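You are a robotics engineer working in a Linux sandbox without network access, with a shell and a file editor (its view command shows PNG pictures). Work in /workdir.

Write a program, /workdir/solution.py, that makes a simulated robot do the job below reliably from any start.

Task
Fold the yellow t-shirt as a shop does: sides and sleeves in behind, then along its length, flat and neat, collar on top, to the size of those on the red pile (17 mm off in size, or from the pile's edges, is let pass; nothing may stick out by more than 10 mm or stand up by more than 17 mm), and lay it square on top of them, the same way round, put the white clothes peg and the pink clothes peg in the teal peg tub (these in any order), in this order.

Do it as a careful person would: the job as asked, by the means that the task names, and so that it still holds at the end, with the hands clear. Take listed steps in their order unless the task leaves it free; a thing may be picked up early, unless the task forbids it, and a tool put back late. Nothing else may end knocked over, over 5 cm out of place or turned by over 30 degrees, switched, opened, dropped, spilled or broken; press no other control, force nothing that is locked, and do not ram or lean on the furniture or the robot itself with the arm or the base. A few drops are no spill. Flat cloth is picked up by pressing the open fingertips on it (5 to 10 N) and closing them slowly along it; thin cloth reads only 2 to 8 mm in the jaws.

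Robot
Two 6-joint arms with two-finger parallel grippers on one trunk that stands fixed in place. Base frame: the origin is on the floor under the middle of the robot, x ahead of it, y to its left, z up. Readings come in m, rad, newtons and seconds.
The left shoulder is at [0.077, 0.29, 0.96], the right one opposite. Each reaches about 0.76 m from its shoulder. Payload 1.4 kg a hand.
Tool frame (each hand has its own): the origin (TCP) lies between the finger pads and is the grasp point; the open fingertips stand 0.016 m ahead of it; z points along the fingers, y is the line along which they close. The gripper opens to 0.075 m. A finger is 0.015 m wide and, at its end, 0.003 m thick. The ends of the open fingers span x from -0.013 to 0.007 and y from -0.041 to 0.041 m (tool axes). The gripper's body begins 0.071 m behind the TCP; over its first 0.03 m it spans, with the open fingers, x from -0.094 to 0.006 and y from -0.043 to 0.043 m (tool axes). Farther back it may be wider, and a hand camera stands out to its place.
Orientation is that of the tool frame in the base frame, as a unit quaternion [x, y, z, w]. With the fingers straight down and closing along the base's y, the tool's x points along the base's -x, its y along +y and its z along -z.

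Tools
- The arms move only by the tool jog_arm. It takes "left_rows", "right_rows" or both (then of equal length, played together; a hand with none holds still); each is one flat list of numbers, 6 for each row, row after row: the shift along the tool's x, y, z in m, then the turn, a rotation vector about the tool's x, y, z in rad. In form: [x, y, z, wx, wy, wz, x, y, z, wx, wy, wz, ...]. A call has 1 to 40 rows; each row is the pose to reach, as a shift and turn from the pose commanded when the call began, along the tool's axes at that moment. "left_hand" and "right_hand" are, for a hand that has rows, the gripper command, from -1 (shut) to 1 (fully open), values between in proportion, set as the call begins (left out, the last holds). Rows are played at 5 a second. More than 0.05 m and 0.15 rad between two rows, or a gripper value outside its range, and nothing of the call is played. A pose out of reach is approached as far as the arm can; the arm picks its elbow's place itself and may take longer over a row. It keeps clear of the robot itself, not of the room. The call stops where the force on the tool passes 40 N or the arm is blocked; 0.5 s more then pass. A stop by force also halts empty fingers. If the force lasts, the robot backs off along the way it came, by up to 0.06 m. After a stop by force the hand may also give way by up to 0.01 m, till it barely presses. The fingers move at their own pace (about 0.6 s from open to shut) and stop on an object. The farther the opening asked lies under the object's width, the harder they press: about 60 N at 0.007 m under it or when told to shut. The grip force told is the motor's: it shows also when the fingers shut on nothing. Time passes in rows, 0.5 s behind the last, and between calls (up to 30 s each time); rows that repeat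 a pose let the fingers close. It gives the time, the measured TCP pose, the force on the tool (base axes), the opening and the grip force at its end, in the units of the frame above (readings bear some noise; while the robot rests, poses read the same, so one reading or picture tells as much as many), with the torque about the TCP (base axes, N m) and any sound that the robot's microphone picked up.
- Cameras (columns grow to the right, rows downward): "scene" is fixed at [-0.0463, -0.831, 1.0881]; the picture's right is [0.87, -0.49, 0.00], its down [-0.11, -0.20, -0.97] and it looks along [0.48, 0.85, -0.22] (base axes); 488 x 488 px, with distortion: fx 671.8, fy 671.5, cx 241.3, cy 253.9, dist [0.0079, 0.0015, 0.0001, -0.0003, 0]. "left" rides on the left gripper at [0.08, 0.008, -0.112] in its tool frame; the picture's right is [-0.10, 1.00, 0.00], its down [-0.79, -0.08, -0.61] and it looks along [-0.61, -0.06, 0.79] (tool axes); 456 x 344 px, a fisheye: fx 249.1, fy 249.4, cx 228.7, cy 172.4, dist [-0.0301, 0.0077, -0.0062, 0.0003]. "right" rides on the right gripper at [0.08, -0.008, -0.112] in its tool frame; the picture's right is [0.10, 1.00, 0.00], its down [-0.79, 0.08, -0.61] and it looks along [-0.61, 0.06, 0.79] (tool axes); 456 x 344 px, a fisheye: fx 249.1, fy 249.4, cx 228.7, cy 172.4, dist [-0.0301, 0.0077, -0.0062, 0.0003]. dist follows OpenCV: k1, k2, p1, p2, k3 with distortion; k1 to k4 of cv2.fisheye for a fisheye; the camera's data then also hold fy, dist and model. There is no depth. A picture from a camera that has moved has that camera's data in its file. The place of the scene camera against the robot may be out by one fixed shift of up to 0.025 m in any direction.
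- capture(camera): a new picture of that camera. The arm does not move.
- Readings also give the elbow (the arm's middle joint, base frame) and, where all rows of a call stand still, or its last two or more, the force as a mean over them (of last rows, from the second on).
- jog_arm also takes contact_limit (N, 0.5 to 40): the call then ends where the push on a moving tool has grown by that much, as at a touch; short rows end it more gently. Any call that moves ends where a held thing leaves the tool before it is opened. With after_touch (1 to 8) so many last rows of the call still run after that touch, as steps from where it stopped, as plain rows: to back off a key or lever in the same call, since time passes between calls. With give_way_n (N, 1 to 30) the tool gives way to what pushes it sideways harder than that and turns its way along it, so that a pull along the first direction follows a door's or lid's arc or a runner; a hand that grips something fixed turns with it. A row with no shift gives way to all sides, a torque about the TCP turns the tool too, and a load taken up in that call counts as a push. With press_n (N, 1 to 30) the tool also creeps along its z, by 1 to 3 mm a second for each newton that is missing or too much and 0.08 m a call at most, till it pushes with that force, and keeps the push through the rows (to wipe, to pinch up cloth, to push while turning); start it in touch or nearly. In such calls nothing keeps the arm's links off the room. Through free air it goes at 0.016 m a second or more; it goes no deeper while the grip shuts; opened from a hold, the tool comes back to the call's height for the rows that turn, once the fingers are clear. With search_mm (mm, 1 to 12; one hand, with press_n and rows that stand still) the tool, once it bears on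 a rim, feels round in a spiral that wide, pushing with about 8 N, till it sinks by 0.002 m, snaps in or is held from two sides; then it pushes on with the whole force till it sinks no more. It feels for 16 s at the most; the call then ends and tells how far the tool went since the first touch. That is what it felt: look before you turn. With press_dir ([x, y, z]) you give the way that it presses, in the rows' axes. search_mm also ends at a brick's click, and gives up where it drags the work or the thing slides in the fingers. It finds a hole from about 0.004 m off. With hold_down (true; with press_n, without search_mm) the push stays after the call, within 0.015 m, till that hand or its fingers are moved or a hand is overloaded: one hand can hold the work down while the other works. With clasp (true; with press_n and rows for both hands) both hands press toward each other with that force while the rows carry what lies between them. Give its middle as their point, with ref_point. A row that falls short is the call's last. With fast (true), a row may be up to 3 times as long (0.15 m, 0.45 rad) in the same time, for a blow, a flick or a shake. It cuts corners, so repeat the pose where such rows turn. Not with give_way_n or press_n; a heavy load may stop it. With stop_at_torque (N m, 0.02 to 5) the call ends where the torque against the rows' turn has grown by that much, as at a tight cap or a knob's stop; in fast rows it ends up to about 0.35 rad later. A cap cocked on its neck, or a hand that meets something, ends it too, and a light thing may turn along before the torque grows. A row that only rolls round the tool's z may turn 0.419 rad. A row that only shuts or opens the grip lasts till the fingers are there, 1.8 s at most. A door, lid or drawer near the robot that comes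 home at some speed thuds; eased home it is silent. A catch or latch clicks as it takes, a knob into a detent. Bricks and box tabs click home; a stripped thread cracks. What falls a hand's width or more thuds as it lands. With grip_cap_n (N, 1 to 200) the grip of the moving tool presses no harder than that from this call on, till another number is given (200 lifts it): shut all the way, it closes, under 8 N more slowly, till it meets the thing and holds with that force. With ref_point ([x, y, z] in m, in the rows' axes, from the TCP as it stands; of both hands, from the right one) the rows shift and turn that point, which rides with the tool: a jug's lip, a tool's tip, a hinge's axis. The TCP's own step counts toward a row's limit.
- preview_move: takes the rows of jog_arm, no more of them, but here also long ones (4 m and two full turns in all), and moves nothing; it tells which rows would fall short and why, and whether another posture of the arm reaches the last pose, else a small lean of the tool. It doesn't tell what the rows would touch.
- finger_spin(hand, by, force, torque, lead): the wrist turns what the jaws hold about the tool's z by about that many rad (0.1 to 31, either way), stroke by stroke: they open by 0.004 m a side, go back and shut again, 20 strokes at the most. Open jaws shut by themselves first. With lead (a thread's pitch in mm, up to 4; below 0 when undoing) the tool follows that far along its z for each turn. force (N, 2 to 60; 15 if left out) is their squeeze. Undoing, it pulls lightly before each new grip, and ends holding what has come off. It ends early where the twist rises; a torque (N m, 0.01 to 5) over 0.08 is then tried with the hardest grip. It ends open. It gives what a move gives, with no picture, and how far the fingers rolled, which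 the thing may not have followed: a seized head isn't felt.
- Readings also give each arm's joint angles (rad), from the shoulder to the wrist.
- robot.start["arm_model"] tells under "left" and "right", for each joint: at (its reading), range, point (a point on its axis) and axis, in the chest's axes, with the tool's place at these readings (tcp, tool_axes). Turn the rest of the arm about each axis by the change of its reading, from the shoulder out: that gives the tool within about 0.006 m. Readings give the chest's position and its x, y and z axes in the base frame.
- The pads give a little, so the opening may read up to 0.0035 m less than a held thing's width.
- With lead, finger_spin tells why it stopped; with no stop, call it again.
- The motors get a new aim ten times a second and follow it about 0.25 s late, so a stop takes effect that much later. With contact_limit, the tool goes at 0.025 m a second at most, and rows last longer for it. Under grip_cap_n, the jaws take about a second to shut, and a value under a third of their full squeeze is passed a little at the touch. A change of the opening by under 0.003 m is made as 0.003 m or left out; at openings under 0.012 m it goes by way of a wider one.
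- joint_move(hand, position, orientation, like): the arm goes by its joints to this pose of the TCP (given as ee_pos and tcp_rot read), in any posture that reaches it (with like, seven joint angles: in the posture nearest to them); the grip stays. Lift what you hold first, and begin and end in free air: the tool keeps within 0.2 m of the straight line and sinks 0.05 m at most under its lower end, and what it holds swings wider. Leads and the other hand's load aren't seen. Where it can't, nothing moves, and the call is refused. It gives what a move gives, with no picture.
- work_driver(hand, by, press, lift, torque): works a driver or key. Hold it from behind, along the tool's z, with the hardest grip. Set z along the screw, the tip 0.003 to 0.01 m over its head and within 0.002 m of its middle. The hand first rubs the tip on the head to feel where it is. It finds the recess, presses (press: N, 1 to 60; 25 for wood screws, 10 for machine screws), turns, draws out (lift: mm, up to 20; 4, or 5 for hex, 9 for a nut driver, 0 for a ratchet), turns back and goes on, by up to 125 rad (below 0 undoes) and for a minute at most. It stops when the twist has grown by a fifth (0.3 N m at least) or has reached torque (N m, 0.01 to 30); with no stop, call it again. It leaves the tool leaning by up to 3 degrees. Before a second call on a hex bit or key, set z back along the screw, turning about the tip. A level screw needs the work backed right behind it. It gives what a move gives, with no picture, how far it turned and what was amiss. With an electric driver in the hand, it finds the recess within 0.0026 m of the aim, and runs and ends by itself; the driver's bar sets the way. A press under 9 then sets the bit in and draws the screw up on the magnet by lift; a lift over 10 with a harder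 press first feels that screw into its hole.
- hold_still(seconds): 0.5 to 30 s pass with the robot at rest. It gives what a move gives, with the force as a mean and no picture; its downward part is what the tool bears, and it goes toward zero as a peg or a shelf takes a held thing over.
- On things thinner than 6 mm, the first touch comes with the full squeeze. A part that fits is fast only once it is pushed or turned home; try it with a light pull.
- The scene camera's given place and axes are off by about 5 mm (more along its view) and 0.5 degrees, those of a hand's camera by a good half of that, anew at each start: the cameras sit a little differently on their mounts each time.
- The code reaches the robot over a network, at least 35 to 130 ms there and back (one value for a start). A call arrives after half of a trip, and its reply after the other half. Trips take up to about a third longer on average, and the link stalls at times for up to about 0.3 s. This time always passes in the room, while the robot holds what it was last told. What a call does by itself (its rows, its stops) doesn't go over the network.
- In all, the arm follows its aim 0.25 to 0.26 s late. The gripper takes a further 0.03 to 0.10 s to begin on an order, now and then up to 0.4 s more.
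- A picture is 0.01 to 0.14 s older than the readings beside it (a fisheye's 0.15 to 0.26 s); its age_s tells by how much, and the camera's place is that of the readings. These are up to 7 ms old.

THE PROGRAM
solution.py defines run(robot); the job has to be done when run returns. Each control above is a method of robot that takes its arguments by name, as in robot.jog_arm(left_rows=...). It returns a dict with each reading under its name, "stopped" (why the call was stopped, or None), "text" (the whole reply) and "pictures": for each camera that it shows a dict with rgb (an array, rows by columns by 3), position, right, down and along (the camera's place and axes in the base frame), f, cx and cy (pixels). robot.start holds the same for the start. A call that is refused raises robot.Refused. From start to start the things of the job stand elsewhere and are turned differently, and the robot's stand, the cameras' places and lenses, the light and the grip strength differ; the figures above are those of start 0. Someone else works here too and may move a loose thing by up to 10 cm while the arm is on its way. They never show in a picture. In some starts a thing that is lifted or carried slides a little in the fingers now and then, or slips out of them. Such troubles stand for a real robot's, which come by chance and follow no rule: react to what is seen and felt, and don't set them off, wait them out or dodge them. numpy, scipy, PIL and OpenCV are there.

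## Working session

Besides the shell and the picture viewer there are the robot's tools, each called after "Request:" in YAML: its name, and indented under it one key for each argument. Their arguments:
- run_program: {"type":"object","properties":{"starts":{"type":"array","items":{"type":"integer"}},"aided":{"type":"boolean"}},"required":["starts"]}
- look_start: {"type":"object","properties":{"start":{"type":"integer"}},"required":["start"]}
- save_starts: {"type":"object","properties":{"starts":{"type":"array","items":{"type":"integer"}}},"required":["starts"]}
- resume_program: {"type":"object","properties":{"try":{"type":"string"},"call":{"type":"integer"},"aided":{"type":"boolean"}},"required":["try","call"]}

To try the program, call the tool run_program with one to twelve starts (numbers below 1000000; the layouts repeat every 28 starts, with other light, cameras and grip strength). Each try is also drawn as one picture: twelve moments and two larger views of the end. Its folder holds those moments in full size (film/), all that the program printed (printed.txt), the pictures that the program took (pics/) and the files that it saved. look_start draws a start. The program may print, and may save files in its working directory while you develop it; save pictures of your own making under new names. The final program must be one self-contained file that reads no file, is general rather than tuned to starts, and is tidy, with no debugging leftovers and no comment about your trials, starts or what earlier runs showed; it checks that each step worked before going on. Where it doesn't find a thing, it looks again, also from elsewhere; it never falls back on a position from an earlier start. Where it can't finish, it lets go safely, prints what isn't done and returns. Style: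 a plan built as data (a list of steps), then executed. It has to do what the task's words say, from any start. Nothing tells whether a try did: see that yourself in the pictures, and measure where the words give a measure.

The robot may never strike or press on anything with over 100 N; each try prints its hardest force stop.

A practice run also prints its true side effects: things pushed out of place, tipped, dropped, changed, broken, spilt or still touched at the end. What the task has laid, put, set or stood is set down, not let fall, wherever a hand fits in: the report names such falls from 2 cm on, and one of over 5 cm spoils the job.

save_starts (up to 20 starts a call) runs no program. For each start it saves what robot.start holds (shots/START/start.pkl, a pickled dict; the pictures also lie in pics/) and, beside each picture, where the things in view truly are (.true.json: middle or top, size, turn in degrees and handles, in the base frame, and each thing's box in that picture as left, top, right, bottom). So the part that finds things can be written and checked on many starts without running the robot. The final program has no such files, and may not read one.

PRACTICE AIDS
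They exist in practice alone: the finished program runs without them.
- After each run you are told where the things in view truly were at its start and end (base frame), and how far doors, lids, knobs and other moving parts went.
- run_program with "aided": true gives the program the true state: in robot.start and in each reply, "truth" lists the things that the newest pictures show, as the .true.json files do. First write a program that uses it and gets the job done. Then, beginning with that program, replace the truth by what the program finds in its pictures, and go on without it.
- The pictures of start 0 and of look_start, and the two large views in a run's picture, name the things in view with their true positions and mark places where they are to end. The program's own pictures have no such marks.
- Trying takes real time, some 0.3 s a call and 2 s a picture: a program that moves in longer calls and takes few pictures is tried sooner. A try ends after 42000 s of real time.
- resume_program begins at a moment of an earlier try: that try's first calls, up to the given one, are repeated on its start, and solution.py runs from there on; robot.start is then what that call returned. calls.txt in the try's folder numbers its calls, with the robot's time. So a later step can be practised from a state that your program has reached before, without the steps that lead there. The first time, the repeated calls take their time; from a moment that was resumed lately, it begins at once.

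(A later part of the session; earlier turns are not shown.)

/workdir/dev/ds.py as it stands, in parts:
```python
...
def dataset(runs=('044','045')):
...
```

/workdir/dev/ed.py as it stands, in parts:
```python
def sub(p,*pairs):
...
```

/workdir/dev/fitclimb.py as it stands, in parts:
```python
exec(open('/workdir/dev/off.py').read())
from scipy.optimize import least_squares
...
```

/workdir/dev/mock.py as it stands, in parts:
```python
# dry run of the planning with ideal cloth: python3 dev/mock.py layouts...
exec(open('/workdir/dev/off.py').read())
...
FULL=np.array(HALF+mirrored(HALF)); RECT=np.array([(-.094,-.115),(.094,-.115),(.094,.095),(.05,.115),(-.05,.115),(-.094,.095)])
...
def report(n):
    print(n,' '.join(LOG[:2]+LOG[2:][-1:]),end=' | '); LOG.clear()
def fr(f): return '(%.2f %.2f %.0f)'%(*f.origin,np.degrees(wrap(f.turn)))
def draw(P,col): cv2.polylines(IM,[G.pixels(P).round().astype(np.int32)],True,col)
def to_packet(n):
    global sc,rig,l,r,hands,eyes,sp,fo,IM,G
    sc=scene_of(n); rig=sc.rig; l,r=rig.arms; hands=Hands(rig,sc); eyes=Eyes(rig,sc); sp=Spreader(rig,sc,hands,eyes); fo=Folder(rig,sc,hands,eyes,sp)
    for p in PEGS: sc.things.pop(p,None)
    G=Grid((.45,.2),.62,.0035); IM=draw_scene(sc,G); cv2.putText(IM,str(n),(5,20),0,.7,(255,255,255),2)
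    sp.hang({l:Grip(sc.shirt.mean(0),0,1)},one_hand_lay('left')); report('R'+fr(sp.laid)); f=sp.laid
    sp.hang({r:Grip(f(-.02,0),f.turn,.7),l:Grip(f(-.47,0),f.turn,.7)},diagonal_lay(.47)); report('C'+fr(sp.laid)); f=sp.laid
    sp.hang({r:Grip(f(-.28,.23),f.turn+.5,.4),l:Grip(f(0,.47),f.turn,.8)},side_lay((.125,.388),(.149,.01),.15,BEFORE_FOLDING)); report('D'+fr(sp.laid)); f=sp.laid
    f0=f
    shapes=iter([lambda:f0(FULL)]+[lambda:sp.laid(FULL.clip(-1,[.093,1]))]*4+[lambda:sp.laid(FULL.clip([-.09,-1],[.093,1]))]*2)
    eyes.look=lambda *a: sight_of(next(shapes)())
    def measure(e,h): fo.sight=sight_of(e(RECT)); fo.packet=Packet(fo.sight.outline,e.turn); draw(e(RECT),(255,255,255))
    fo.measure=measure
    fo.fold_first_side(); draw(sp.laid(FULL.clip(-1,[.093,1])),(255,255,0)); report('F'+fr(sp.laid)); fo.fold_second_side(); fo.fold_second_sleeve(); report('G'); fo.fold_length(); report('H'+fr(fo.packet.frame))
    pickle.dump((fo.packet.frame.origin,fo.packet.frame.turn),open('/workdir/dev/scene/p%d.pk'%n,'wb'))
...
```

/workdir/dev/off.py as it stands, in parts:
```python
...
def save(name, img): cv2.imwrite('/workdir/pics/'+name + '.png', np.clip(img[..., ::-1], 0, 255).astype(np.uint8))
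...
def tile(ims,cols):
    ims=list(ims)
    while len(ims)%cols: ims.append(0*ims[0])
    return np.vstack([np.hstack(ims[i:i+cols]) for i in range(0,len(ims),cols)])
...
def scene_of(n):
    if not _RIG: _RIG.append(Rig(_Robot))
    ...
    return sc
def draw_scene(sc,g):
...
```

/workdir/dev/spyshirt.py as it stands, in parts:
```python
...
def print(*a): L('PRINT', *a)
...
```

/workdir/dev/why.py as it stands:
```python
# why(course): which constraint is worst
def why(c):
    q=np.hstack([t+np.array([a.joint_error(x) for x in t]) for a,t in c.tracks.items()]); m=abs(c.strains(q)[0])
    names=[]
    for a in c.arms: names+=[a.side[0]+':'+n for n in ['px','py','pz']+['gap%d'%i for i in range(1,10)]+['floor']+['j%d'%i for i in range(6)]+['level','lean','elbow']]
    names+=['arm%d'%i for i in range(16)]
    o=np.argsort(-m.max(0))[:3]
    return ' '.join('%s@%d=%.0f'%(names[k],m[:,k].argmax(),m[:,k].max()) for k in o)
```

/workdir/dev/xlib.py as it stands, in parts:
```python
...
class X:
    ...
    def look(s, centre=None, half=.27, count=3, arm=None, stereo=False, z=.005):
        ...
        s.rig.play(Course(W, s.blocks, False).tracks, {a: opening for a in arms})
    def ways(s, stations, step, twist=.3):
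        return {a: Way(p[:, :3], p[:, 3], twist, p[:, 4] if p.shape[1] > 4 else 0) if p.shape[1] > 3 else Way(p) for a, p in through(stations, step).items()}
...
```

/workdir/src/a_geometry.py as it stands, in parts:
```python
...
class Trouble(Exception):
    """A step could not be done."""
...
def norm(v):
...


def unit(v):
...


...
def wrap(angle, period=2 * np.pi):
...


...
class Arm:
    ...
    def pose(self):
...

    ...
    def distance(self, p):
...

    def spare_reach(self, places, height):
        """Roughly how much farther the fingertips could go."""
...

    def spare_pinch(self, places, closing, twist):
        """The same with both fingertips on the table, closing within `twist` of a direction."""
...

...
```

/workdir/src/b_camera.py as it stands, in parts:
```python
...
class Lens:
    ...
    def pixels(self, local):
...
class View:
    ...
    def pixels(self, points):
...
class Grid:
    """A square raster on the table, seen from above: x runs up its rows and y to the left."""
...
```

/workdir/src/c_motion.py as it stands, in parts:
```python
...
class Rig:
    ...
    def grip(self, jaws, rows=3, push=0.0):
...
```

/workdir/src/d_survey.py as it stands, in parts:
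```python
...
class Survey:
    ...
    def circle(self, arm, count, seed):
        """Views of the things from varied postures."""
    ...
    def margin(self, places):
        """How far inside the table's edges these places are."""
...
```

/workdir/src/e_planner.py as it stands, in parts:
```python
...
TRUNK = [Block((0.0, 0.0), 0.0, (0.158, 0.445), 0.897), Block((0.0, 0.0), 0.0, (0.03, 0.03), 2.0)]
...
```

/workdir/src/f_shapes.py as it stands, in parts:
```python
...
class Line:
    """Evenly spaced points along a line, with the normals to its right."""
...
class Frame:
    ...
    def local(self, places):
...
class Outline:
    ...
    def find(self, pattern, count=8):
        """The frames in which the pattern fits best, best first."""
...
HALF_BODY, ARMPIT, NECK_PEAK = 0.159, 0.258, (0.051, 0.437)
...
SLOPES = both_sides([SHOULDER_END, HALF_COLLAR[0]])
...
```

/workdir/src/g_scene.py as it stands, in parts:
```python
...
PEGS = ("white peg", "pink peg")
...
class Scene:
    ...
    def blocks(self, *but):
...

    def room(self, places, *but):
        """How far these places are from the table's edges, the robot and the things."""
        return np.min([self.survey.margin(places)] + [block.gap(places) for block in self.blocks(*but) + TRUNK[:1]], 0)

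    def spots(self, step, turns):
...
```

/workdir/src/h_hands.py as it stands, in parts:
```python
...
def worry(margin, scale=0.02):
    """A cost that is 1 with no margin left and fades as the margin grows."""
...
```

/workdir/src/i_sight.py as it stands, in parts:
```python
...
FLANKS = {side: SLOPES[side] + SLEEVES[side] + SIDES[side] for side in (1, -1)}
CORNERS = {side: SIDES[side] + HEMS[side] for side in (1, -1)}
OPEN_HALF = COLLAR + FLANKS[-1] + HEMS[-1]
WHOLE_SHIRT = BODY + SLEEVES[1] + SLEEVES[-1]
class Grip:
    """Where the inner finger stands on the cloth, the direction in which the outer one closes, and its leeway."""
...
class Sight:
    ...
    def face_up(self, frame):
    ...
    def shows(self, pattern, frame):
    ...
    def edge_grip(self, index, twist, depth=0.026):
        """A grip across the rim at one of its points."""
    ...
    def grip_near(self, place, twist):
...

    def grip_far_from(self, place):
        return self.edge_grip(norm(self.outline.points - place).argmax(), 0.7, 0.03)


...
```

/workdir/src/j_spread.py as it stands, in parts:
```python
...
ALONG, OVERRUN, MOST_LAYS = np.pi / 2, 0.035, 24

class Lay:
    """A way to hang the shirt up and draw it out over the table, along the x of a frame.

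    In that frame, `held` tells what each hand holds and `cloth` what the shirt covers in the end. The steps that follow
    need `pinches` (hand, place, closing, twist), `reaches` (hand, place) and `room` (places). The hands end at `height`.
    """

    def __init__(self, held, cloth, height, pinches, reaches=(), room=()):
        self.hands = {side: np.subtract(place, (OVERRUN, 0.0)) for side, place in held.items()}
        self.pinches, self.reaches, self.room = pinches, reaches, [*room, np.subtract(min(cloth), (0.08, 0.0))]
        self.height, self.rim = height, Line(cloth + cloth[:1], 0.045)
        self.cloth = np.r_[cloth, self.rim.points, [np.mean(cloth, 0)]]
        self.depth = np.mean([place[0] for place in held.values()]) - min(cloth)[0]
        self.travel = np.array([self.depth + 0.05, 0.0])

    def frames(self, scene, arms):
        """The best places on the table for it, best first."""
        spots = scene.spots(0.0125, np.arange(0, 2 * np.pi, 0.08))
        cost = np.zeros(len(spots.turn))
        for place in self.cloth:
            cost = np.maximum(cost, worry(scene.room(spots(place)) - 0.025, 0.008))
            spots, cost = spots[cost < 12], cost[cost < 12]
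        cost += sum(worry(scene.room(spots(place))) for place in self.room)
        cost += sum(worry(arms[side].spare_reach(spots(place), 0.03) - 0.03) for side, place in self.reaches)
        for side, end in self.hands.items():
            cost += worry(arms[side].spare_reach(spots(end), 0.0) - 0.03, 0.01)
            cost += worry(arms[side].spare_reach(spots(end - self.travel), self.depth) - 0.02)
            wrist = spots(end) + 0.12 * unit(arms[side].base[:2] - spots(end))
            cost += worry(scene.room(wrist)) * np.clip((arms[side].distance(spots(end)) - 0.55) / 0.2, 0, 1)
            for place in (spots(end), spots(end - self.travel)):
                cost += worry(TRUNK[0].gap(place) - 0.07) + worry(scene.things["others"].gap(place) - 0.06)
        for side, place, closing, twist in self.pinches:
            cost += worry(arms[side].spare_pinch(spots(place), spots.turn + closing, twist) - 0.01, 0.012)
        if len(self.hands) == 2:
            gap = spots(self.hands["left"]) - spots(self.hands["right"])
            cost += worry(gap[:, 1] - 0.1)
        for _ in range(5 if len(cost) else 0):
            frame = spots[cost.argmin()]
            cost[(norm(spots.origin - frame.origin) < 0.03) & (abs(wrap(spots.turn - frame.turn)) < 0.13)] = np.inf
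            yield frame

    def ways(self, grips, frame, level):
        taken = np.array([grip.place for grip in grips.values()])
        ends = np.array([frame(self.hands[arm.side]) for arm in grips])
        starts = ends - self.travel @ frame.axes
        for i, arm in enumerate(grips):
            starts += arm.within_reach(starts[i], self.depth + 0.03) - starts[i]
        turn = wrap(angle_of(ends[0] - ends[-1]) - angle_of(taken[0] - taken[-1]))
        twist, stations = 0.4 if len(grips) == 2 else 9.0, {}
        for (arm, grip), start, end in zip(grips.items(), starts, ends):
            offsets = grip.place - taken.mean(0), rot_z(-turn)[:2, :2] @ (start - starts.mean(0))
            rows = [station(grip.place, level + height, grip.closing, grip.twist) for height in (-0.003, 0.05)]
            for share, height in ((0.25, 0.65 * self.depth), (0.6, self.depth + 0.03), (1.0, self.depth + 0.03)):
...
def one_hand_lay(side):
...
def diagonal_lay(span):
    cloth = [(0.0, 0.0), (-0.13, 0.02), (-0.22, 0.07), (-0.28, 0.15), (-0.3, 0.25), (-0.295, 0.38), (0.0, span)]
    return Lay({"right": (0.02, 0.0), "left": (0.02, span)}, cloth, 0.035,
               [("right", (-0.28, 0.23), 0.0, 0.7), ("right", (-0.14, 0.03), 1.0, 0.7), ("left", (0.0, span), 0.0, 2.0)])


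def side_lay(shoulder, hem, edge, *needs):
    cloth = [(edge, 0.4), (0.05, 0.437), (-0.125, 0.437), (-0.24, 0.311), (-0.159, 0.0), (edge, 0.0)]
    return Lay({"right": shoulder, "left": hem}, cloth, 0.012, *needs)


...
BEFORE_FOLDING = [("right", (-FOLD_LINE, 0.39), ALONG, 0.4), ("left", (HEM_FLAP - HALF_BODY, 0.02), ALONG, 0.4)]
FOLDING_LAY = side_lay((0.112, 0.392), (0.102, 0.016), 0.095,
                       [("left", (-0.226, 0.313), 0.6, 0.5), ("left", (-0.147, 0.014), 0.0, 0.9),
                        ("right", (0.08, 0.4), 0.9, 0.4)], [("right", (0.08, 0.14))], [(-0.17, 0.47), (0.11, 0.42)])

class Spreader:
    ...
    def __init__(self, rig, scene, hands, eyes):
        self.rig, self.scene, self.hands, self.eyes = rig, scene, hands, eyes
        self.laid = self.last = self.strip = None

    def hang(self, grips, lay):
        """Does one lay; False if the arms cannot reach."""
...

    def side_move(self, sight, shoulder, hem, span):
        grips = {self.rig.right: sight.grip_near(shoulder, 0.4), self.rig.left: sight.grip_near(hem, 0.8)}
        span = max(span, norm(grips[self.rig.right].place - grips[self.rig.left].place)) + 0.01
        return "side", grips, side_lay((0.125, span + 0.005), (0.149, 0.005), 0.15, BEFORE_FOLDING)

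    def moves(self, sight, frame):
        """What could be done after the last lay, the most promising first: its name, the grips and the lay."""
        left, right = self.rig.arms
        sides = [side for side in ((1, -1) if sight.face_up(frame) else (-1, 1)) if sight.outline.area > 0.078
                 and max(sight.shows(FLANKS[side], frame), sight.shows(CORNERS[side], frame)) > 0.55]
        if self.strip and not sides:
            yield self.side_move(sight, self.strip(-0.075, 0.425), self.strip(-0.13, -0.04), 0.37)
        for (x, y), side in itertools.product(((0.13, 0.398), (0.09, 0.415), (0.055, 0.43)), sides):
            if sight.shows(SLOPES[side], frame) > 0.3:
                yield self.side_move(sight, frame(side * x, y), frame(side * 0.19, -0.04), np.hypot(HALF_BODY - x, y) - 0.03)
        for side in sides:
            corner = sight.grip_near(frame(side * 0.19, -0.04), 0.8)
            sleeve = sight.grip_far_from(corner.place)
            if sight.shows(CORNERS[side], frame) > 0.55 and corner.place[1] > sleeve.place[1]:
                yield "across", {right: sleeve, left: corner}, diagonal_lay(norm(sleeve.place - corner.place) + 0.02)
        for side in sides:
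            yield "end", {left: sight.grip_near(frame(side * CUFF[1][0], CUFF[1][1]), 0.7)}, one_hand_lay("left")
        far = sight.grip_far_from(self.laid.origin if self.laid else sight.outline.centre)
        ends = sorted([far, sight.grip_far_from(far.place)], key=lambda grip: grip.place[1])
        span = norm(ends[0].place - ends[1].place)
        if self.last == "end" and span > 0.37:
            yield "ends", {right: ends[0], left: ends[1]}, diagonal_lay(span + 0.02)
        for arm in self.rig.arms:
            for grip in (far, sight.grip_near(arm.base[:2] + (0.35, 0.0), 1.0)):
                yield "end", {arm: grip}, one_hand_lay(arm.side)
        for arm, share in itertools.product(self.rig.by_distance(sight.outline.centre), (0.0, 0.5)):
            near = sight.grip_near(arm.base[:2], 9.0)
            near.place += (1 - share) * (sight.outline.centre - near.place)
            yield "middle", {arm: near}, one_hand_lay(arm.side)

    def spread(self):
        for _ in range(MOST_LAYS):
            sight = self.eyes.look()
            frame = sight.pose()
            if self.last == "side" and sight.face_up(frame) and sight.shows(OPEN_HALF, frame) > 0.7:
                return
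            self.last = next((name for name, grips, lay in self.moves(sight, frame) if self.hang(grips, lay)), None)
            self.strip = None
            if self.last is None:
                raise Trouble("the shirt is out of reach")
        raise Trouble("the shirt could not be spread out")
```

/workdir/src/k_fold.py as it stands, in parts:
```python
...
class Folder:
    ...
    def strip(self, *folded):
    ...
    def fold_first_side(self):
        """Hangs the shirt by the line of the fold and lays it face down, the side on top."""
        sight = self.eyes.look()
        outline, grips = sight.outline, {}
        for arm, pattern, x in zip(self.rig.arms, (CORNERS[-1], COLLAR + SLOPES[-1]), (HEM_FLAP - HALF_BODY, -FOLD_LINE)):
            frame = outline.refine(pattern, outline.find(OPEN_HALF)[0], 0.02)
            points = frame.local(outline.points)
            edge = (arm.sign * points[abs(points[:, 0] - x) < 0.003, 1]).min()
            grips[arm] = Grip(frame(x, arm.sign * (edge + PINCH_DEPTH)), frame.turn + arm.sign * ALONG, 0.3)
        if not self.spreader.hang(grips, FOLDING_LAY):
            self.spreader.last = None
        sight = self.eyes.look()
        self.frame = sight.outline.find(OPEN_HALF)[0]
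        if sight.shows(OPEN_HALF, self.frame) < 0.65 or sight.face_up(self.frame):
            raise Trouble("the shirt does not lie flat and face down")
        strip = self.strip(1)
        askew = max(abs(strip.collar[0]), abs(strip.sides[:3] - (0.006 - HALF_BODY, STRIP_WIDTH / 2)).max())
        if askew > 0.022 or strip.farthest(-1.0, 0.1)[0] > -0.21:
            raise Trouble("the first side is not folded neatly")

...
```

View /workdir/pics/tmp.png

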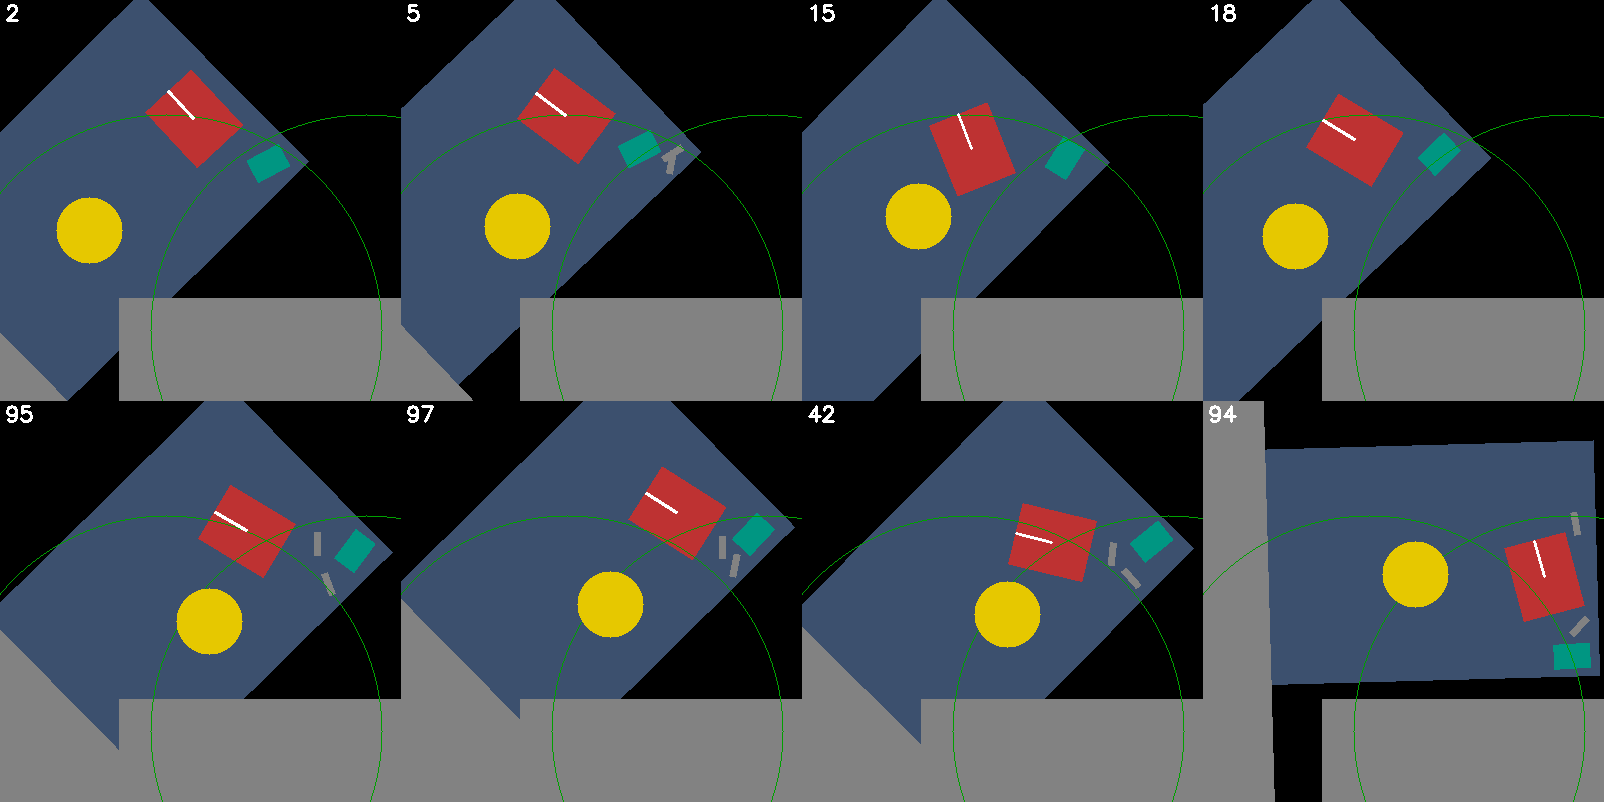

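```bash
cd /workdir
python3 - <<'E'
import cv2,glob,numpy as np
rows=[]
for s in (84,92,94,95,100,111):
    f=sorted(glob.glob(f'runs/045_start{s}/side*.png'))[-2]
    im=cv2.imread(f); h=cv2.cvtColor(im,cv2.COLOR_BGR2HSV)
    m=((h[...,0]>18)&(h[...,0]<35)&(h[...,1]>130)&(h[...,2]>90)).astype(np.uint8)
    n,lab,st,c=cv2.connectedComponentsWithStats(m); i=1+st[1:,4].argmax(); w=int(st[i,2]*1.2)
    rows.append(cv2.resize(cv2.getRectSubPix(im,(w,w//2),tuple(c[i])),(520,260),interpolation=cv2.INTER_CUBIC))
cv2.imwrite('pics/tmp2.png',np.vstack([np.hstack(rows[:3]),np.hstack(rows[3:])]))
E
grep -n -A7 "def spare_reach\|def spare_pinch\|def within_reach" src/a_geometry.py | cut -c1-170; grep -n "JOINT_LOW\b.*=\|JOINT_HIGH.*=" src/a_geometry.py; grep -n -A16 "^def inverse\|^def tool_frame" src/a_geometry.py | cut -c1-150
```

```text
212:    def spare_reach(self, places, height):
213-        """Roughly how much farther the fingertips could go."""
214-        return 0.77 - np.hypot(self.distance(places) - SHOULDER, (TABLE + height - self.base[2]) * 1.1)
215-
216:    def spare_pinch(self, places, closing, twist):
217-        """The same with both fingertips on the table, closing within `twist` of a direction."""
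218-        askew = abs(wrap(closing - self.bearing(places) - np.pi / 2, np.pi))
219-        return 0.52 + 0.13 * np.cos(np.maximum(askew - twist, 0)) - self.distance(places)
220-
221:    def within_reach(self, place, height):
222-        return place + unit(self.base[:2] - place) * max(0.015 - self.spare_reach(place, height), 0)
223-
224-    def rest_joints(self):
225-        return np.array([0.65 * self.sign, -0.3, 1.5, 1.4, 0.0, 0.0])
226-
227-
100:JOINT_LOW = np.array([-2.4, -1.0, 0.45, -1.49, -1.45, -2.0])
101:JOINT_HIGH = np.array([2.4, 2.0, 2.95, 1.49, 1.45, 2.0])
125:def inverse(base, p, tool):
126-    """Joint angles for a pose; the elbow is straight where it is out of reach."""
127-    wrist = p - tool @ TIP - base
128-    swing = np.arctan2(wrist[1], wrist[0])
129-    m = rot_z(-swing) @ tool
130-    pitch = np.arctan2(m[0, 2], m[2, 2]) % (2 * np.pi)
131-    x = np.hypot(wrist[0], wrist[1]) - SHOULDER - WRIST * np.sin(pitch)
132-    z = wrist[2] - WRIST * np.cos(pitch)
133-    elbow = np.arccos(np.clip((x * x + z * z - UPPER_ARM**2 - FOREARM**2) / (2 * UPPER_ARM * FOREARM), -1, 1))
134-    lift = np.arctan2(x, z) - np.arctan2(FOREARM * np.sin(elbow), UPPER_ARM + FOREARM * np.cos(elbow))
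135-    elbow -= FOREARM_BEND
136-    return np.array([swing, lift, elbow, pitch - lift - elbow,
137-                     np.arcsin(np.clip(-m[1, 2], -1, 1)), np.arctan2(m[1, 0], m[1, 1])])
138-
139-
140-def gravity_load(points, axes, tool):
141-    centres = np.array([(points[1] + points[2]) / 2, (points[2] + points[3]) / 2, points[4] + 0.03 * axes[4],
--
150:def tool_frame(facing, lean=0.0, roll=0.0):
151-    """Fingers down, leaning by `lean` toward the direction `facing`; unrolled, they close across it."""
152-    return rot_z(facing) @ rot_y(np.pi - lean) @ rot_z(roll)
153-
154-
155-class Arm:
156-    """One arm: its calibration, and where it has been told to go."""
157-
158-    # joint offsets, camera shift, camera turn, sag, backlash, base shift
159-    ERROR_SPREAD = np.r_[[0.02] * 3, [0.05] * 3, [0.004] * 3, [0.006] * 3, [0.002] * 4, [0.002] * 6, [0.004] * 3]
160-
161-    def __init__(self, side, start):
162-        self.side = side
163-        self.sign = 1 if side == "left" else -1
164-        self.base = BASES[side]
165-        self.error = np.zeros(len(self.ERROR_SPREAD))
166-        self.way = np.zeros(6)
```

View /workdir/pics/tmp2.png

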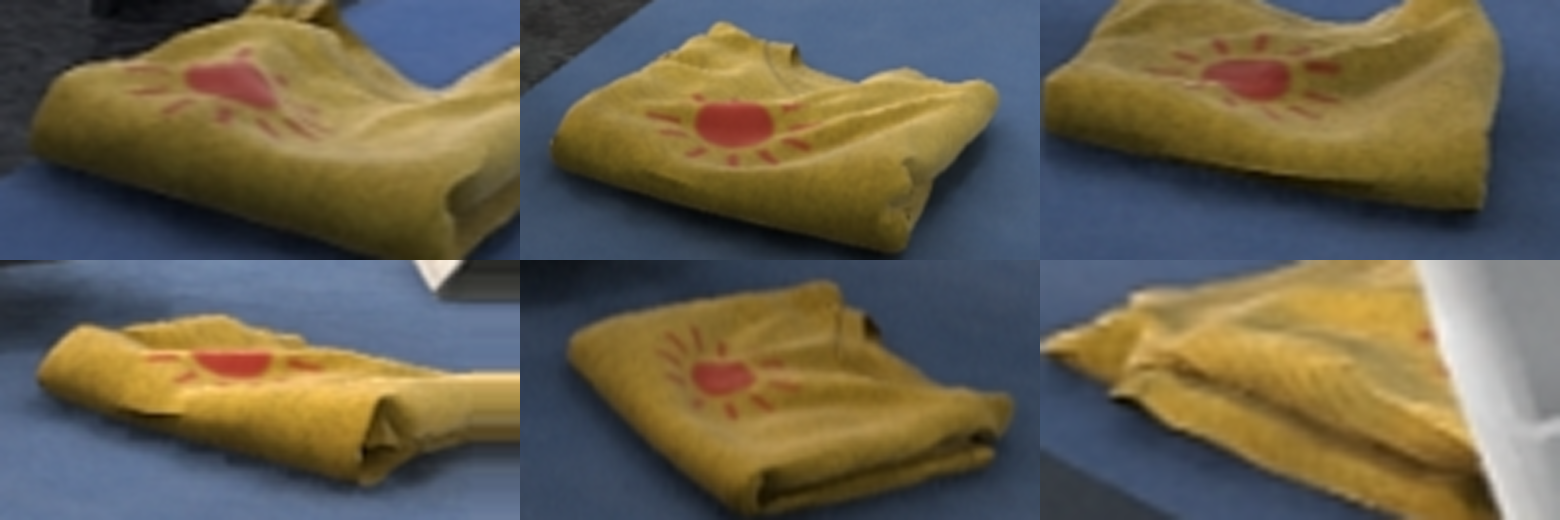

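```bash
cd /workdir && for s in 84 92 94 95 100 111; do echo -n "$s: "; grep "] look" runs/045_start$s/log.txt | tail -n 6 | awk '{printf "%s %s | ", $4, $NF}'; echo; done; python3 - <<'E'
import cv2,glob,numpy as np
rows=[]
for s in (84,92,94,95,100,111):
    fs=sorted(glob.glob(f'runs/045_start{s}/look*.png'))[-5:-2]
    rows.append(np.vstack([cv2.resize(cv2.imread(f)[55:325,15:365],(266,205),interpolation=cv2.INTER_AREA) for f in fs]))
cv2.imwrite('pics/tmp.png',np.hstack(rows))
E
```

```text
84: side h30 | first_side h36 | second_sleeve h36 | second_sleeve h39 | its_length h43 | the_pile h87 | 
92: side h28 | first_side h27 | second_sleeve h30 | second_sleeve h38 | its_length h45 | the_pile h88 | 
94: side h28 | first_side h30 | second_sleeve h30 | second_sleeve h37 | its_length h40 | the_pile h80 | 
95: side h45 | first_side h29 | second_sleeve h30 | second_sleeve h34 | its_length h46 | the_pile h88 | 
100: side h28 | first_side h25 | second_sleeve h29 | second_sleeve h36 | its_length h34 | the_pile h76 | 
111: side h28 | first_side h25 | second_sleeve h27 | second_sleeve h31 | its_length h39 | the_pile h80 | 
```

View /workdir/pics/tmp.png

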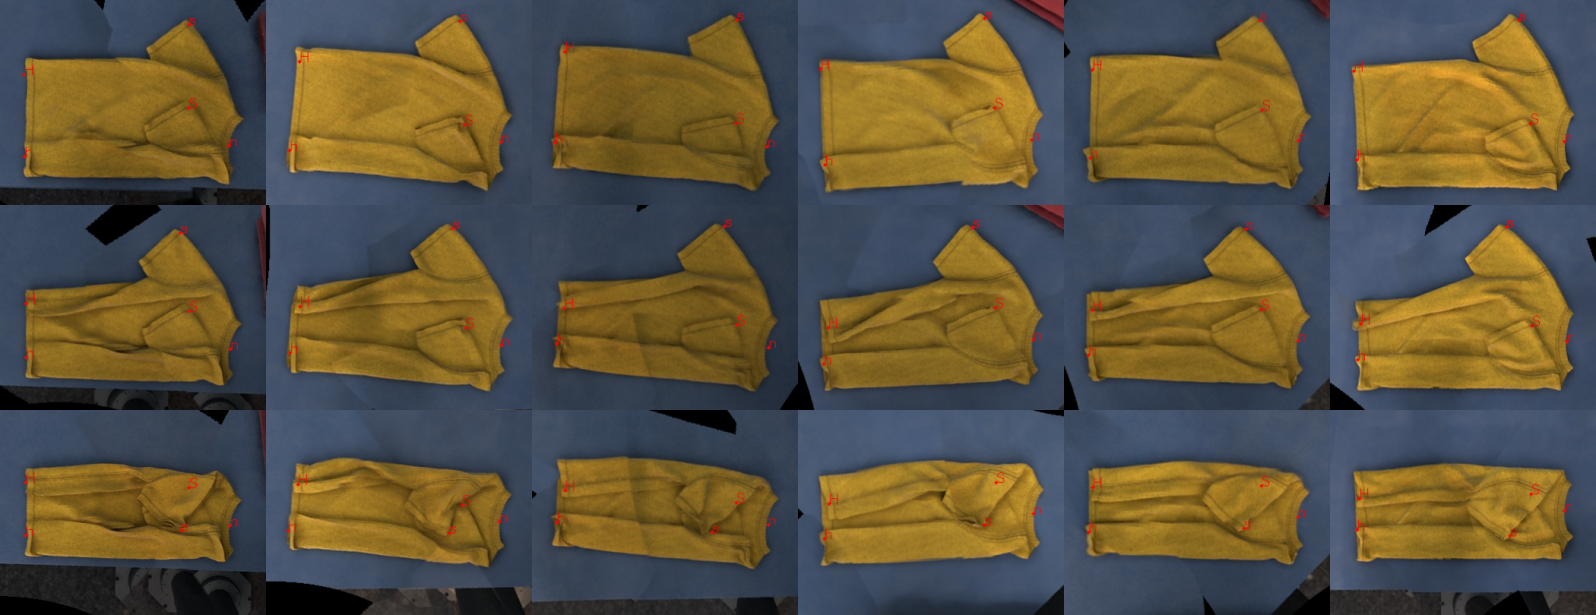

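```bash
cd /workdir && cat dev/ed.py && mkdir -p old && cp -r src old/src045 && cat > /tmp/a.py <<'E'
exec(open('/workdir/dev/ds.py').read())
D=dataset()
def corner(s,f,side):
    P=s.outline.points; x=f.local(P); near=norm(x-(side*HALF_BODY,0))
    i=np.where(near<.16,x@unit(np.array([side*.7,-1.])),-9).argmax()
    return P[i],near[i]
import collections
R=collections.defaultdict(list)
for d in D:
    if d['note'] not in('ends','side','first_side'): continue
    s,f,K=d['s'],d['pose'],d['K'][:,:2]
    if s.outline.area<.078: continue
    for side in (1,-1):
        c,off=corner(s,f,side); sh=f(side*.13,.398); dd=norm(s.outline.points-sh); sp=s.outline.points[dd.argmin()]
        k=norm(K[:2]-c).argmin(); okc=norm(K[k]-c)<.04
        oks=.04<norm(sp-K[4])<.2 and norm(K[3-k]-sp)<norm(K[2+k]-sp)
        R[d['note']].append((okc and oks,okc,off,dd.min(),s.shows(FLANKS[side],f),s.shows(CORNERS[side],f),s.shows(SLOPES[side],f),s.shows(WHOLE_SHIRT,f),norm(sp-c),s.outline.area,side))
for n,v in R.items():
    v=np.array(v); ok=v[:,0]>0; print(n,len(v),ok.sum())
    for j,name in enumerate(['off','sh','flank','corner','slope','whole','span','area'],2): print('  %-7s'%name,np.percentile(v[ok,j],[0,10,50,90,100]).round(3),np.percentile(v[~ok,j],[0,10,50,90,100]).round(3))
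    old=(np.maximum(v[:,4],v[:,5])>.55)&(v[:,6]>.3)
    new=(v[:,2]<.12)&(v[:,3]<.03)&(abs(v[:,8]-.385)<.055)&(v[:,7]>.3)
    print('  old',(old&ok).sum(),(old&~ok).sum(),'new',(new&ok).sum(),(new&~ok).sum())
pickle.dump(dict(R),open('/tmp/R.pkl','wb'))
E
python3 /tmp/a.py
```

```text
def sub(p,*pairs):
    import glob
    p=glob.glob('/workdir/'+p+'*')[0]; s=open(p).read()
    for a,b in zip(pairs[::2],pairs[1::2]):
        if isinstance(a,tuple): i=s.index(a[0]); j=s.index(a[1],i) if a[1] else len(s); s=s[:i]+b+s[j:]
        else:
            assert a in s,(p,a); s=s.replace(a,b)
    open(p,'w').write(s)
ends 152 91
  off     [0.001 0.004 0.013 0.046 0.084] [0.001 0.012 0.275 0.315 0.365]
  sh      [0.    0.002 0.019 0.097 0.128] [0.    0.002 0.008 0.169 0.19 ]
  flank   [0.244 0.448 0.594 0.832 0.897] [0.    0.045 0.335 0.501 0.745]
  corner  [0.169 0.379 0.735 0.968 0.983] [0.    0.    0.    0.86  0.986]
  slope   [0.    0.    0.101 0.985 0.994] [0.    0.    0.805 0.986 0.994]
  whole   [0.265 0.4   0.52  0.566 0.618] [0.265 0.326 0.462 0.535 0.58 ]
  span    [0.269 0.3   0.34  0.394 0.408] [0.061 0.128 0.207 0.444 0.475]
  area    [0.079 0.087 0.102 0.108 0.119] [0.079 0.082 0.095 0.104 0.111]
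  old 41 1 new 43 3
side 136 121
  off     [0.001 0.006 0.016 0.045 0.075] [0.002 0.004 0.045 0.313 0.376]
  sh      [0.    0.001 0.007 0.029 0.061] [0.001 0.002 0.007 0.043 0.061]
  flank   [0.    0.045 0.525 0.859 0.946] [0.001 0.088 0.45  0.876 0.898]
  corner  [0.023 0.263 0.651 0.967 0.988] [0.    0.    0.411 0.943 0.978]
  slope   [0.    0.111 0.735 0.974 0.995] [0.    0.    0.743 0.946 0.969]
  whole   [0.319 0.425 0.573 0.703 0.802] [0.319 0.32  0.365 0.553 0.584]
  span    [0.36  0.378 0.392 0.401 0.41 ] [0.046 0.132 0.375 0.412 0.424]
  area    [0.098 0.111 0.124 0.132 0.139] [0.085 0.09  0.106 0.117 0.12 ]
  old 66 7 new 110 7
first_side 60 19
  off     [0.006 0.008 0.059 0.078 0.091] [0.002 0.006 0.013 0.075 0.106]
  sh      [0.001 0.001 0.033 0.05  0.055] [0.    0.001 0.004 0.038 0.046]
  flank   [0.    0.007 0.027 0.781 0.918] [0.002 0.017 0.829 0.917 0.934]
  corner  [0.07  0.142 0.213 0.966 0.983] [0.15  0.199 0.846 0.973 0.986]
  slope   [0.004 0.057 0.234 0.979 0.988] [0.016 0.152 0.829 0.988 0.994]
  whole   [0.408 0.423 0.48  0.533 0.535] [0.408 0.445 0.512 0.55  0.587]
  span    [0.375 0.383 0.392 0.399 0.4  ] [0.384 0.387 0.393 0.4   0.403]
  area    [0.1   0.101 0.104 0.113 0.113] [0.1   0.101 0.108 0.11  0.115]
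  old 7 23 new 8 34
```

```bash
cd /workdir && cat > /tmp/e.py <<'E'
exec(open('dev/ed.py').read())
sub('src/i','''    def grip_far_from(''','''    def hem_grip(self, frame, side):
        """A grip at this corner of the hem; None if the rim has no corner thereabouts."""
        points = frame.local(self.outline.points) * [side, 1]
        off = norm(points - (HALF_BODY, 0.0))
        index = np.where(off < 0.16, points @ (0.7, -1.0), -np.inf).argmax()
        return self.edge_grip(index, 0.8) if off[index] < 0.12 else None

    def shows_shoulder(self, frame, side):
        return norm(self.outline.points - frame(side * 0.13, 0.398)).min() < 0.035

    def grip_far_from(''')
sub('src/j',('class Lay:','    def ways('),'''class Lay:
    """A way to hang the shirt up and draw it out over the table, along the x of a frame.

    In that frame, `held` tells what each hand holds and `cloth` what the shirt covers in the end. The steps that follow
    need `pinches` (hand, place, closing, twist), `reaches` (hand, place) and `room` (places). The hands end at `height`.
    """

    def __init__(self, held, cloth, height, pinches, reaches=(), room=()):
        self.hands = {side: np.subtract(place, (OVERRUN, 0.0)) for side, place in held.items()}
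        self.pinches, self.reaches, self.room = pinches, reaches, [*room, np.subtract(min(cloth), (0.08, 0.0))]
        self.height, self.rim = height, Line(cloth + cloth[:1], 0.045)
        self.cloth = np.r_[cloth, self.rim.points, [np.mean(cloth, 0)]]
        self.depth = np.mean([place[0] for place in held.values()]) - min(cloth)[0]
        self.travel = np.array([self.depth + 0.05, 0.0])

    def frames(self, scene, arms):
        """The best places on the table for it, best first. Where room is short, its trailing part may touch the pile."""
        spots, pile = scene.spots(0.0125, np.arange(0, 2 * np.pi, 0.08)), scene.things["pile"]
        cost = np.zeros(len(spots.turn))
        for place in self.cloth:
            room = scene.room(spots(place), "pile" if place[0] < -0.11 else None)
            cost = np.maximum(cost, worry(room - 0.025, 0.008))
            spots, cost = spots[cost < 12], cost[cost < 12]
        cost += 5 * np.sqrt(worry(np.min([pile.gap(spots(place)) for place in self.cloth], 0) - 0.02, 0.008))
        cost += sum(np.minimum(worry(scene.room(spots(place))), 10) for place in self.room)
        cost += sum(worry(arms[side].spare_reach(spots(place), 0.03) - 0.03, 0.03) for side, place in self.reaches)
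        for side, end in self.hands.items():
            cost += worry(arms[side].spare_reach(spots(end), 0.0) - 0.03, 0.01)
            cost += worry(arms[side].spare_reach(spots(end - self.travel), self.depth) - 0.02)
            wrist = spots(end) + 0.12 * unit(arms[side].base[:2] - spots(end))
            cost += worry(scene.gap(wrist)) * np.clip((arms[side].distance(spots(end)) - 0.55) / 0.2, 0, 1)
            for place in (spots(end), spots(end - self.travel)):
                cost += worry(TRUNK[0].gap(place) - 0.07) + worry(scene.things["others"].gap(place) - 0.06)
        for side, place, closing, twist in self.pinches:
            cost += worry(arms[side].spare_pinch(spots(place), spots.turn + closing, twist) - 0.01, 0.012)
            cost += worry(scene.gap(spots(place)) - 0.045, 0.012)
        if len(self.hands) == 2:
            gap = spots(self.hands["left"]) - spots(self.hands["right"])
            cost += worry(gap[:, 1] - 0.1)
        for _ in range(5 if len(cost) else 0):
            frame = spots[cost.argmin()]
            cost[(norm(spots.origin - frame.origin) < 0.03) & (abs(wrap(spots.turn - frame.turn)) < 0.13)] = np.inf
            yield frame

''','''def side_lay(''','''def hem_lay(span):
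    cloth = [(0.0, HALF_BODY), (-0.31, 0.2), (-0.43, 0.07), (-0.43, -0.07), (-0.31, -0.2), (0.0, -HALF_BODY)]
    return Lay({"right": (-0.01, span / 2), "left": (-0.01, -span / 2)}, cloth, 0.012,
               [("right", (-0.37, 0.12), 0.0, 0.4), ("left", (-0.02, 0.14), 0.8, 0.8)])


def side_lay(''',('    def side_move(','        far = sight.grip_far'),'''    def side_move(self, shoulder, hem, span):
        span = max(span, norm(shoulder.place - hem.place)) + 0.015
        return "side", {self.rig.right: shoulder, self.rig.left: hem}, side_lay((0.125, span), (0.149, 0.005), 0.15, BEFORE_FOLDING)

    def moves(self, sight):
        """What could be done after the last lays, the most promising first: its name, the grips and the lay."""
        left, right = self.rig.arms
        frame = sight.pose()
        known = sight.outline.area > 0.078 and sight.shows(WHOLE_SHIRT, frame) > 0.3
        hems = {side: sight.hem_grip(frame, side) if known else None for side in (1, -1)}
        sides = [side for side in ((1, -1) if sight.face_up(frame) and self.done[-1] != "side" else (-1, 1)) if hems[side]]
        if self.done[-1] == "side" and (not hems[-1] or self.done[-4:] == ["side"] * 4):
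            sides = []
        if self.strip and not sides:
            yield self.side_move(sight.grip_near(self.strip(-0.075, 0.425), 0.4), sight.grip_near(self.strip(-0.13, -0.04), 0.8), 0.37)
        for side, (x, y) in itertools.product(sides, ((0.13, 0.398), (0.09, 0.415), (0.055, 0.43))):
            if sight.shows_shoulder(frame, side) or self.done[-1] == "hem":
                yield self.side_move(sight.grip_near(frame(side * x, y), 0.4), hems[side], np.hypot(HALF_BODY - x, y) - 0.03)
        if len(sides) == 2 and self.done[-1] != "hem" and sight.shows(CORNERS[1] + CORNERS[-1], frame) > 0.55:
            corners = sorted(hems.values(), key=lambda grip: grip.place[1])
            yield "hem", dict(zip((right, left), corners)), hem_lay(norm(corners[0].place - corners[1].place) + 0.01)
        if known and self.done[-1] != "end":
            for side in sides or (-1,):
                yield "end", {left: hems[side] if sides else sight.grip_near(frame(-0.25, 0.32), 0.7)}, one_hand_lay("left")
''','self.last == "end" and span','self.done[-1] == "end" and span','(0.0, 0.5)):','(0.0, 0.5, 0.85)):',
('    def spread(self)',None),'''    def spread(self):
        for _ in range(MOST_LAYS):
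            sight = self.eyes.look()
            frame = sight.outline.find(OPEN_HALF)[0]
            if self.done[-1] == "side" and sight.face_up(frame) and sight.shows(OPEN_HALF, frame) > 0.7:
                self.done.append("fold")
                return
            self.done.append(next((name for name, grips, lay in self.moves(sight) if self.hang(grips, lay)), None))
            self.strip = None
            if self.done[-1] is None:
                raise Trouble("the shirt is out of reach")
        raise Trouble("the shirt could not be spread out")


''','        self.laid = self.last = self.strip = None','        self.done, self.laid, self.strip = [None], None, None')
sub('src/k','''        if not self.spreader.hang(grips, FOLDING_LAY):
            self.spreader.last = None
''','''        self.spreader.hang(grips, FOLDING_LAY)
''')
sub('src/g','''    def room(self, places, *but):
        """How far these places are from the table's edges, the robot and the things."""
        return np.min([self.survey.margin(places)] + [block.gap(places) for block in self.blocks(*but) + TRUNK[:1]], 0)
''','''    def gap(self, places, *but):
        return np.min([block.gap(places) for block in self.blocks(*but) + TRUNK[:1]], 0)

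    def room(self, places, *but):
        """How far these places are from the table's edges, the robot and the things."""
        return np.minimum(self.survey.margin(places), self.gap(places, *but))
''')
sub('dev/mock.py',"    sp.hang({r:Grip(f(-.28,.23)","    sp.hang({r:Grip(f(-.28,.09),f.turn+.8,.8),l:Grip(f(-.28,.38),f.turn-.8,.8)},hem_lay(.29)); report('M'+fr(sp.laid)); m=sp.laid\n    sp.hang({r:Grip(m(-.37,.12),m.turn-.3,.4),l:Grip(m(-.02,.14),m.turn-2.3,.8)},side_lay((.125,.388),(.149,.01),.15,BEFORE_FOLDING)); report('N')\n    sp.hang({r:Grip(f(-.28,.23)","    f0=f\n","    f0=f; draw(f0(FULL),(0,255,255))\n")
E
python3 /tmp/e.py; (python3 dev/mock.py 84 94 95 42 > /tmp/m1.txt; cp pics/tmp.png pics/tmp2.png) & sleep 20; python3 dev/mock.py 2 5 15 18 > /tmp/m2.txt; wait; cat /tmp/m1.txt /tmp/m2.txt
```

```text
 84: R(0.38 -0.04 -117) l0 | C(0.71 0.01 5) rl0 | M(0.50 0.44 105) rl0 | N rl0 | D(0.53 0.44 174) rl4 | F(0.45 0.45 179) lr0 | G l0 l0 | H(0.43 0.31 -1) lr1 | 13s
 94: R(0.31 -0.08 -122) l0 | C(0.69 -0.01 5) rl0 | M(0.39 0.46 115) rl0 | N rl0 | D(0.48 0.39 170) rl0 | F(0.39 0.41 179) lr0 | G l0 l0 | H(0.37 0.31 -1) lr0 | 13s
 95: R(0.36 0.00 -99) l0 | C(0.59 0.18 18) rl0 | M(0.59 0.18 18) rl!(l:level@11=8 l:gap1@11=5 l:gap5@11=5) rl!(l:level@11=8 l:gap1@11=5 l:gap5@11=5) rl!(l:level@11=8 r:gap5@53=7 l:gap1@11=5) | N rl!(r:level@11=18 r:gap1@11=14 r:px@11=12) rl!(r:level@11=18 r:gap1@11=14 r:px@11=12) rl!(r:level@11=18 r:gap1@11=14 r:px@11=12) | D(0.61 0.47 119) rl2 | F(0.31 0.51 -177) lr0 | G l0 l0 | H(0.31 0.35 3) lr!(r:gap5@43=8 r:py@43=4 r:pz@43=3) lr3 | 17s
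 42: R(0.35 0.01 -99) l0 | C(0.61 0.20 23) rl0 | M(0.61 0.20 23) rl!(l:level@11=8 l:gap5@11=5 l:px@11=4) rl!(l:level@11=8 l:gap5@11=5 l:px@11=4) rl!(l:level@11=8 l:gap5@11=5 l:px@11=4) | N rl!(r:gap1@11=9 r:level@11=8 r:px@11=6) rl!(r:gap1@11=9 r:level@11=8 r:px@11=6) rl!(r:gap1@11=9 r:level@11=8 r:px@11=6) | D(0.61 0.50 119) rl1 | F(0.29 0.54 -177) lr0 | G l0 l0 | H(0.29 0.35 3) lr!(r:gap5@44=9 r:py@44=5 r:pz@44=4) lr4 | 17s
 2: R(0.41 0.14 -76) l0 | C(0.56 0.11 9) rl0 | M(0.28 0.55 138) rl5 | N rl!(r:gap5@51=9 r:gap2@51=5 r:py@51=5) rl4 | D(0.60 0.54 124) rl1 | F(0.36 0.62 174) lr0 | G l0 l0 | H(0.32 0.34 -6) lr3 | 15s
 5: R(0.45 0.14 -67) l0 | C(0.57 0.18 14) rl0 | M(0.29 0.50 138) rl!(r:gap5@53=13 r:py@53=5 r:pz@53=5) rl3 | N rl!(r:gap5@50=24 r:py@50=13 r:pz@50=9) rl!(r:gap5@51=10 r:pz@51=5 r:py@51=5) rl3 | D(0.55 0.60 138) rl!(r:gap3@48=8 r:gap1@48=6 r:py@48=6) rl4 | F(0.36 0.69 174) lr0 | G l0 l0 | TROUBLE the shirt is out of reach rl!(r:py@41=217 r:px@41=76 r:pz@41=45) rl!(r:py@42=199 r:px@42=71 r:pz@42=42) rl!(r:py@49=59 r:px@49=26 r:pz@49=16) | 27s
 15: R(0.34 0.20 -80) l0 | C(0.44 0.14 -7) rl0 | M(0.44 0.14 -7) rl!(r:gap1@11=14 r:px@11=11 r:gap3@11=10) rl!(r:gap1@11=14 r:px@11=11 r:gap3@11=10) rl!(r:gap1@11=14 r:px@11=11 r:gap3@11=10) | N  | D(0.44 0.14 -7)  | F(0.44 0.14 -7)  | G l0 l0 | TROUBLE the shirt is out of reach lr!(r:py@19=233 r:px@19=129 r:level@11=57) lr!(r:py@20=248 r:px@20=135 r:level@11=57) rl!(r:py@27=374 r:px@27=128 r:lean@11=52) | 22s
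 18: R(0.42 0.16 -67) l0 | C(0.50 0.21 5) rl0 | M(0.50 0.21 5) rl!(r:gap1@11=9 r:px@11=6 r:gap3@12=5) rl!(r:gap1@11=9 r:px@11=6 r:gap3@12=5) rl!(r:gap1@11=9 r:px@11=6 r:gap3@12=5) | N rl!(r:pz@11=53 r:gap1@11=45 r:gap3@11=41) rl!(r:pz@11=53 r:gap1@11=45 r:gap3@11=41) rl!(r:pz@11=53 r:gap1@11=45 r:gap3@11=41) | D(0.50 0.21 5)  | F(0.50 0.21 5)  | G l0 l0 | TROUBLE the shirt is out of reach rl!(r:py@19=258 r:px@19=78 r:lean@11=55) rl!(r:py@20=274 r:px@20=81 r:lean@11=55) rl!(r:py@27=423 r:px@27=101 r:lean@11=55) | 23s
```

```bash
cd /workdir && cat > /tmp/e.py <<'E'
exec(open('dev/ed.py').read())
sub('src/j','''            room = scene.room(spots(place), "pile" if place[0] < -0.11 else None)
            cost = np.maximum(cost, worry(room - 0.025, 0.008))
''','''            cost = np.maximum(cost, worry(scene.room(spots(place), "pile") - 0.025, 0.008))
''','''        cost += sum(np.minimum(worry(scene.room(spots(place))), 10) for place in self.room)
''','''        cost += np.minimum(worry(scene.room(spots(self.touchdown))), 10)
        cost += sum(worry(scene.room(spots(place)), 0.01) for place in self.room)
''','''        self.pinches, self.reaches, self.room = pinches, reaches, [*room, np.subtract(min(cloth), (0.08, 0.0))]
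''','''        self.pinches, self.reaches, self.room, self.touchdown = pinches, reaches, room, np.subtract(min(cloth), (0.08, 0.0))
''','''            cost += worry(arms[side].spare_reach(spots(end), 0.0) - 0.03, 0.01)
''','''            cost += worry(arms[side].spare_reach(spots(end), 0.0) - 0.03, 0.01) + worry(scene.gap(spots(end)) - 0.05, 0.012)
''',"Where room is short, its trailing part may touch the pile.","Where room is short, the cloth may touch the pile.",
'''("left", (0.0, span), 0.0, 2.0)])''','''("left", (0.0, span), 0.0, 2.0),
                ("left", (-0.29, 0.37), 0.0, 2.0)])''',
'''[(-0.17, 0.47), (0.11, 0.42)])''','''
                       [(0.11, 0.42), *((-0.11, y) for y in (0.1, 0.2, 0.3, 0.4)), (-0.16, 0.48)])''')
E
python3 /tmp/e.py; sed -i 's/0.14))\], $/0.14))],/' src/j_spread.py; cat > dev/lays.py <<'E'
# draws the best frames of each lay
exec(open('/workdir/dev/off.py').read())
ims=[]
for n in map(int,sys.argv[1:]):
    sc=scene_of(n); arms={a.side:a for a in sc.rig.arms}
    for p in PEGS: sc.things.pop(p,None)
    for name,lay in (('ends',diagonal_lay(.47)),('hem',hem_lay(.29)),('side',side_lay((.125,.388),(.149,.01),.15,BEFORE_FOLDING)),('fold',FOLDING_LAY)):
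        G=Grid((.45,.35),.48,.003); im=draw_scene(sc,G); f=next(lay.frames(sc,arms))
        cv2.polylines(im,[G.pixels(f(lay.rim.points)).astype(np.int32)],True,(255,255,0))
        for s,e in lay.hands.items(): cv2.arrowedLine(im,tuple(G.pixels(f(e-lay.travel)).astype(int)),tuple(G.pixels(f(e)).astype(int)),(255,255,255))
        t=[]
        for s,p,c,tw in lay.pinches: cv2.circle(im,tuple(G.pixels(f(p)).astype(int)),3,(0,255,255),-1); t.append('%s%.0f'%(s[0],1000*arms[s].spare_pinch(f(p),f.turn+c,tw)))
        cv2.putText(im,'%d %s '%(n,name)+' '.join(t),(2,14),0,.45,(255,255,255),1); ims.append(im)
save('tmp',tile(ims,4))
E
python3 dev/lays.py 5 15 18
```

```text
(no output)
```

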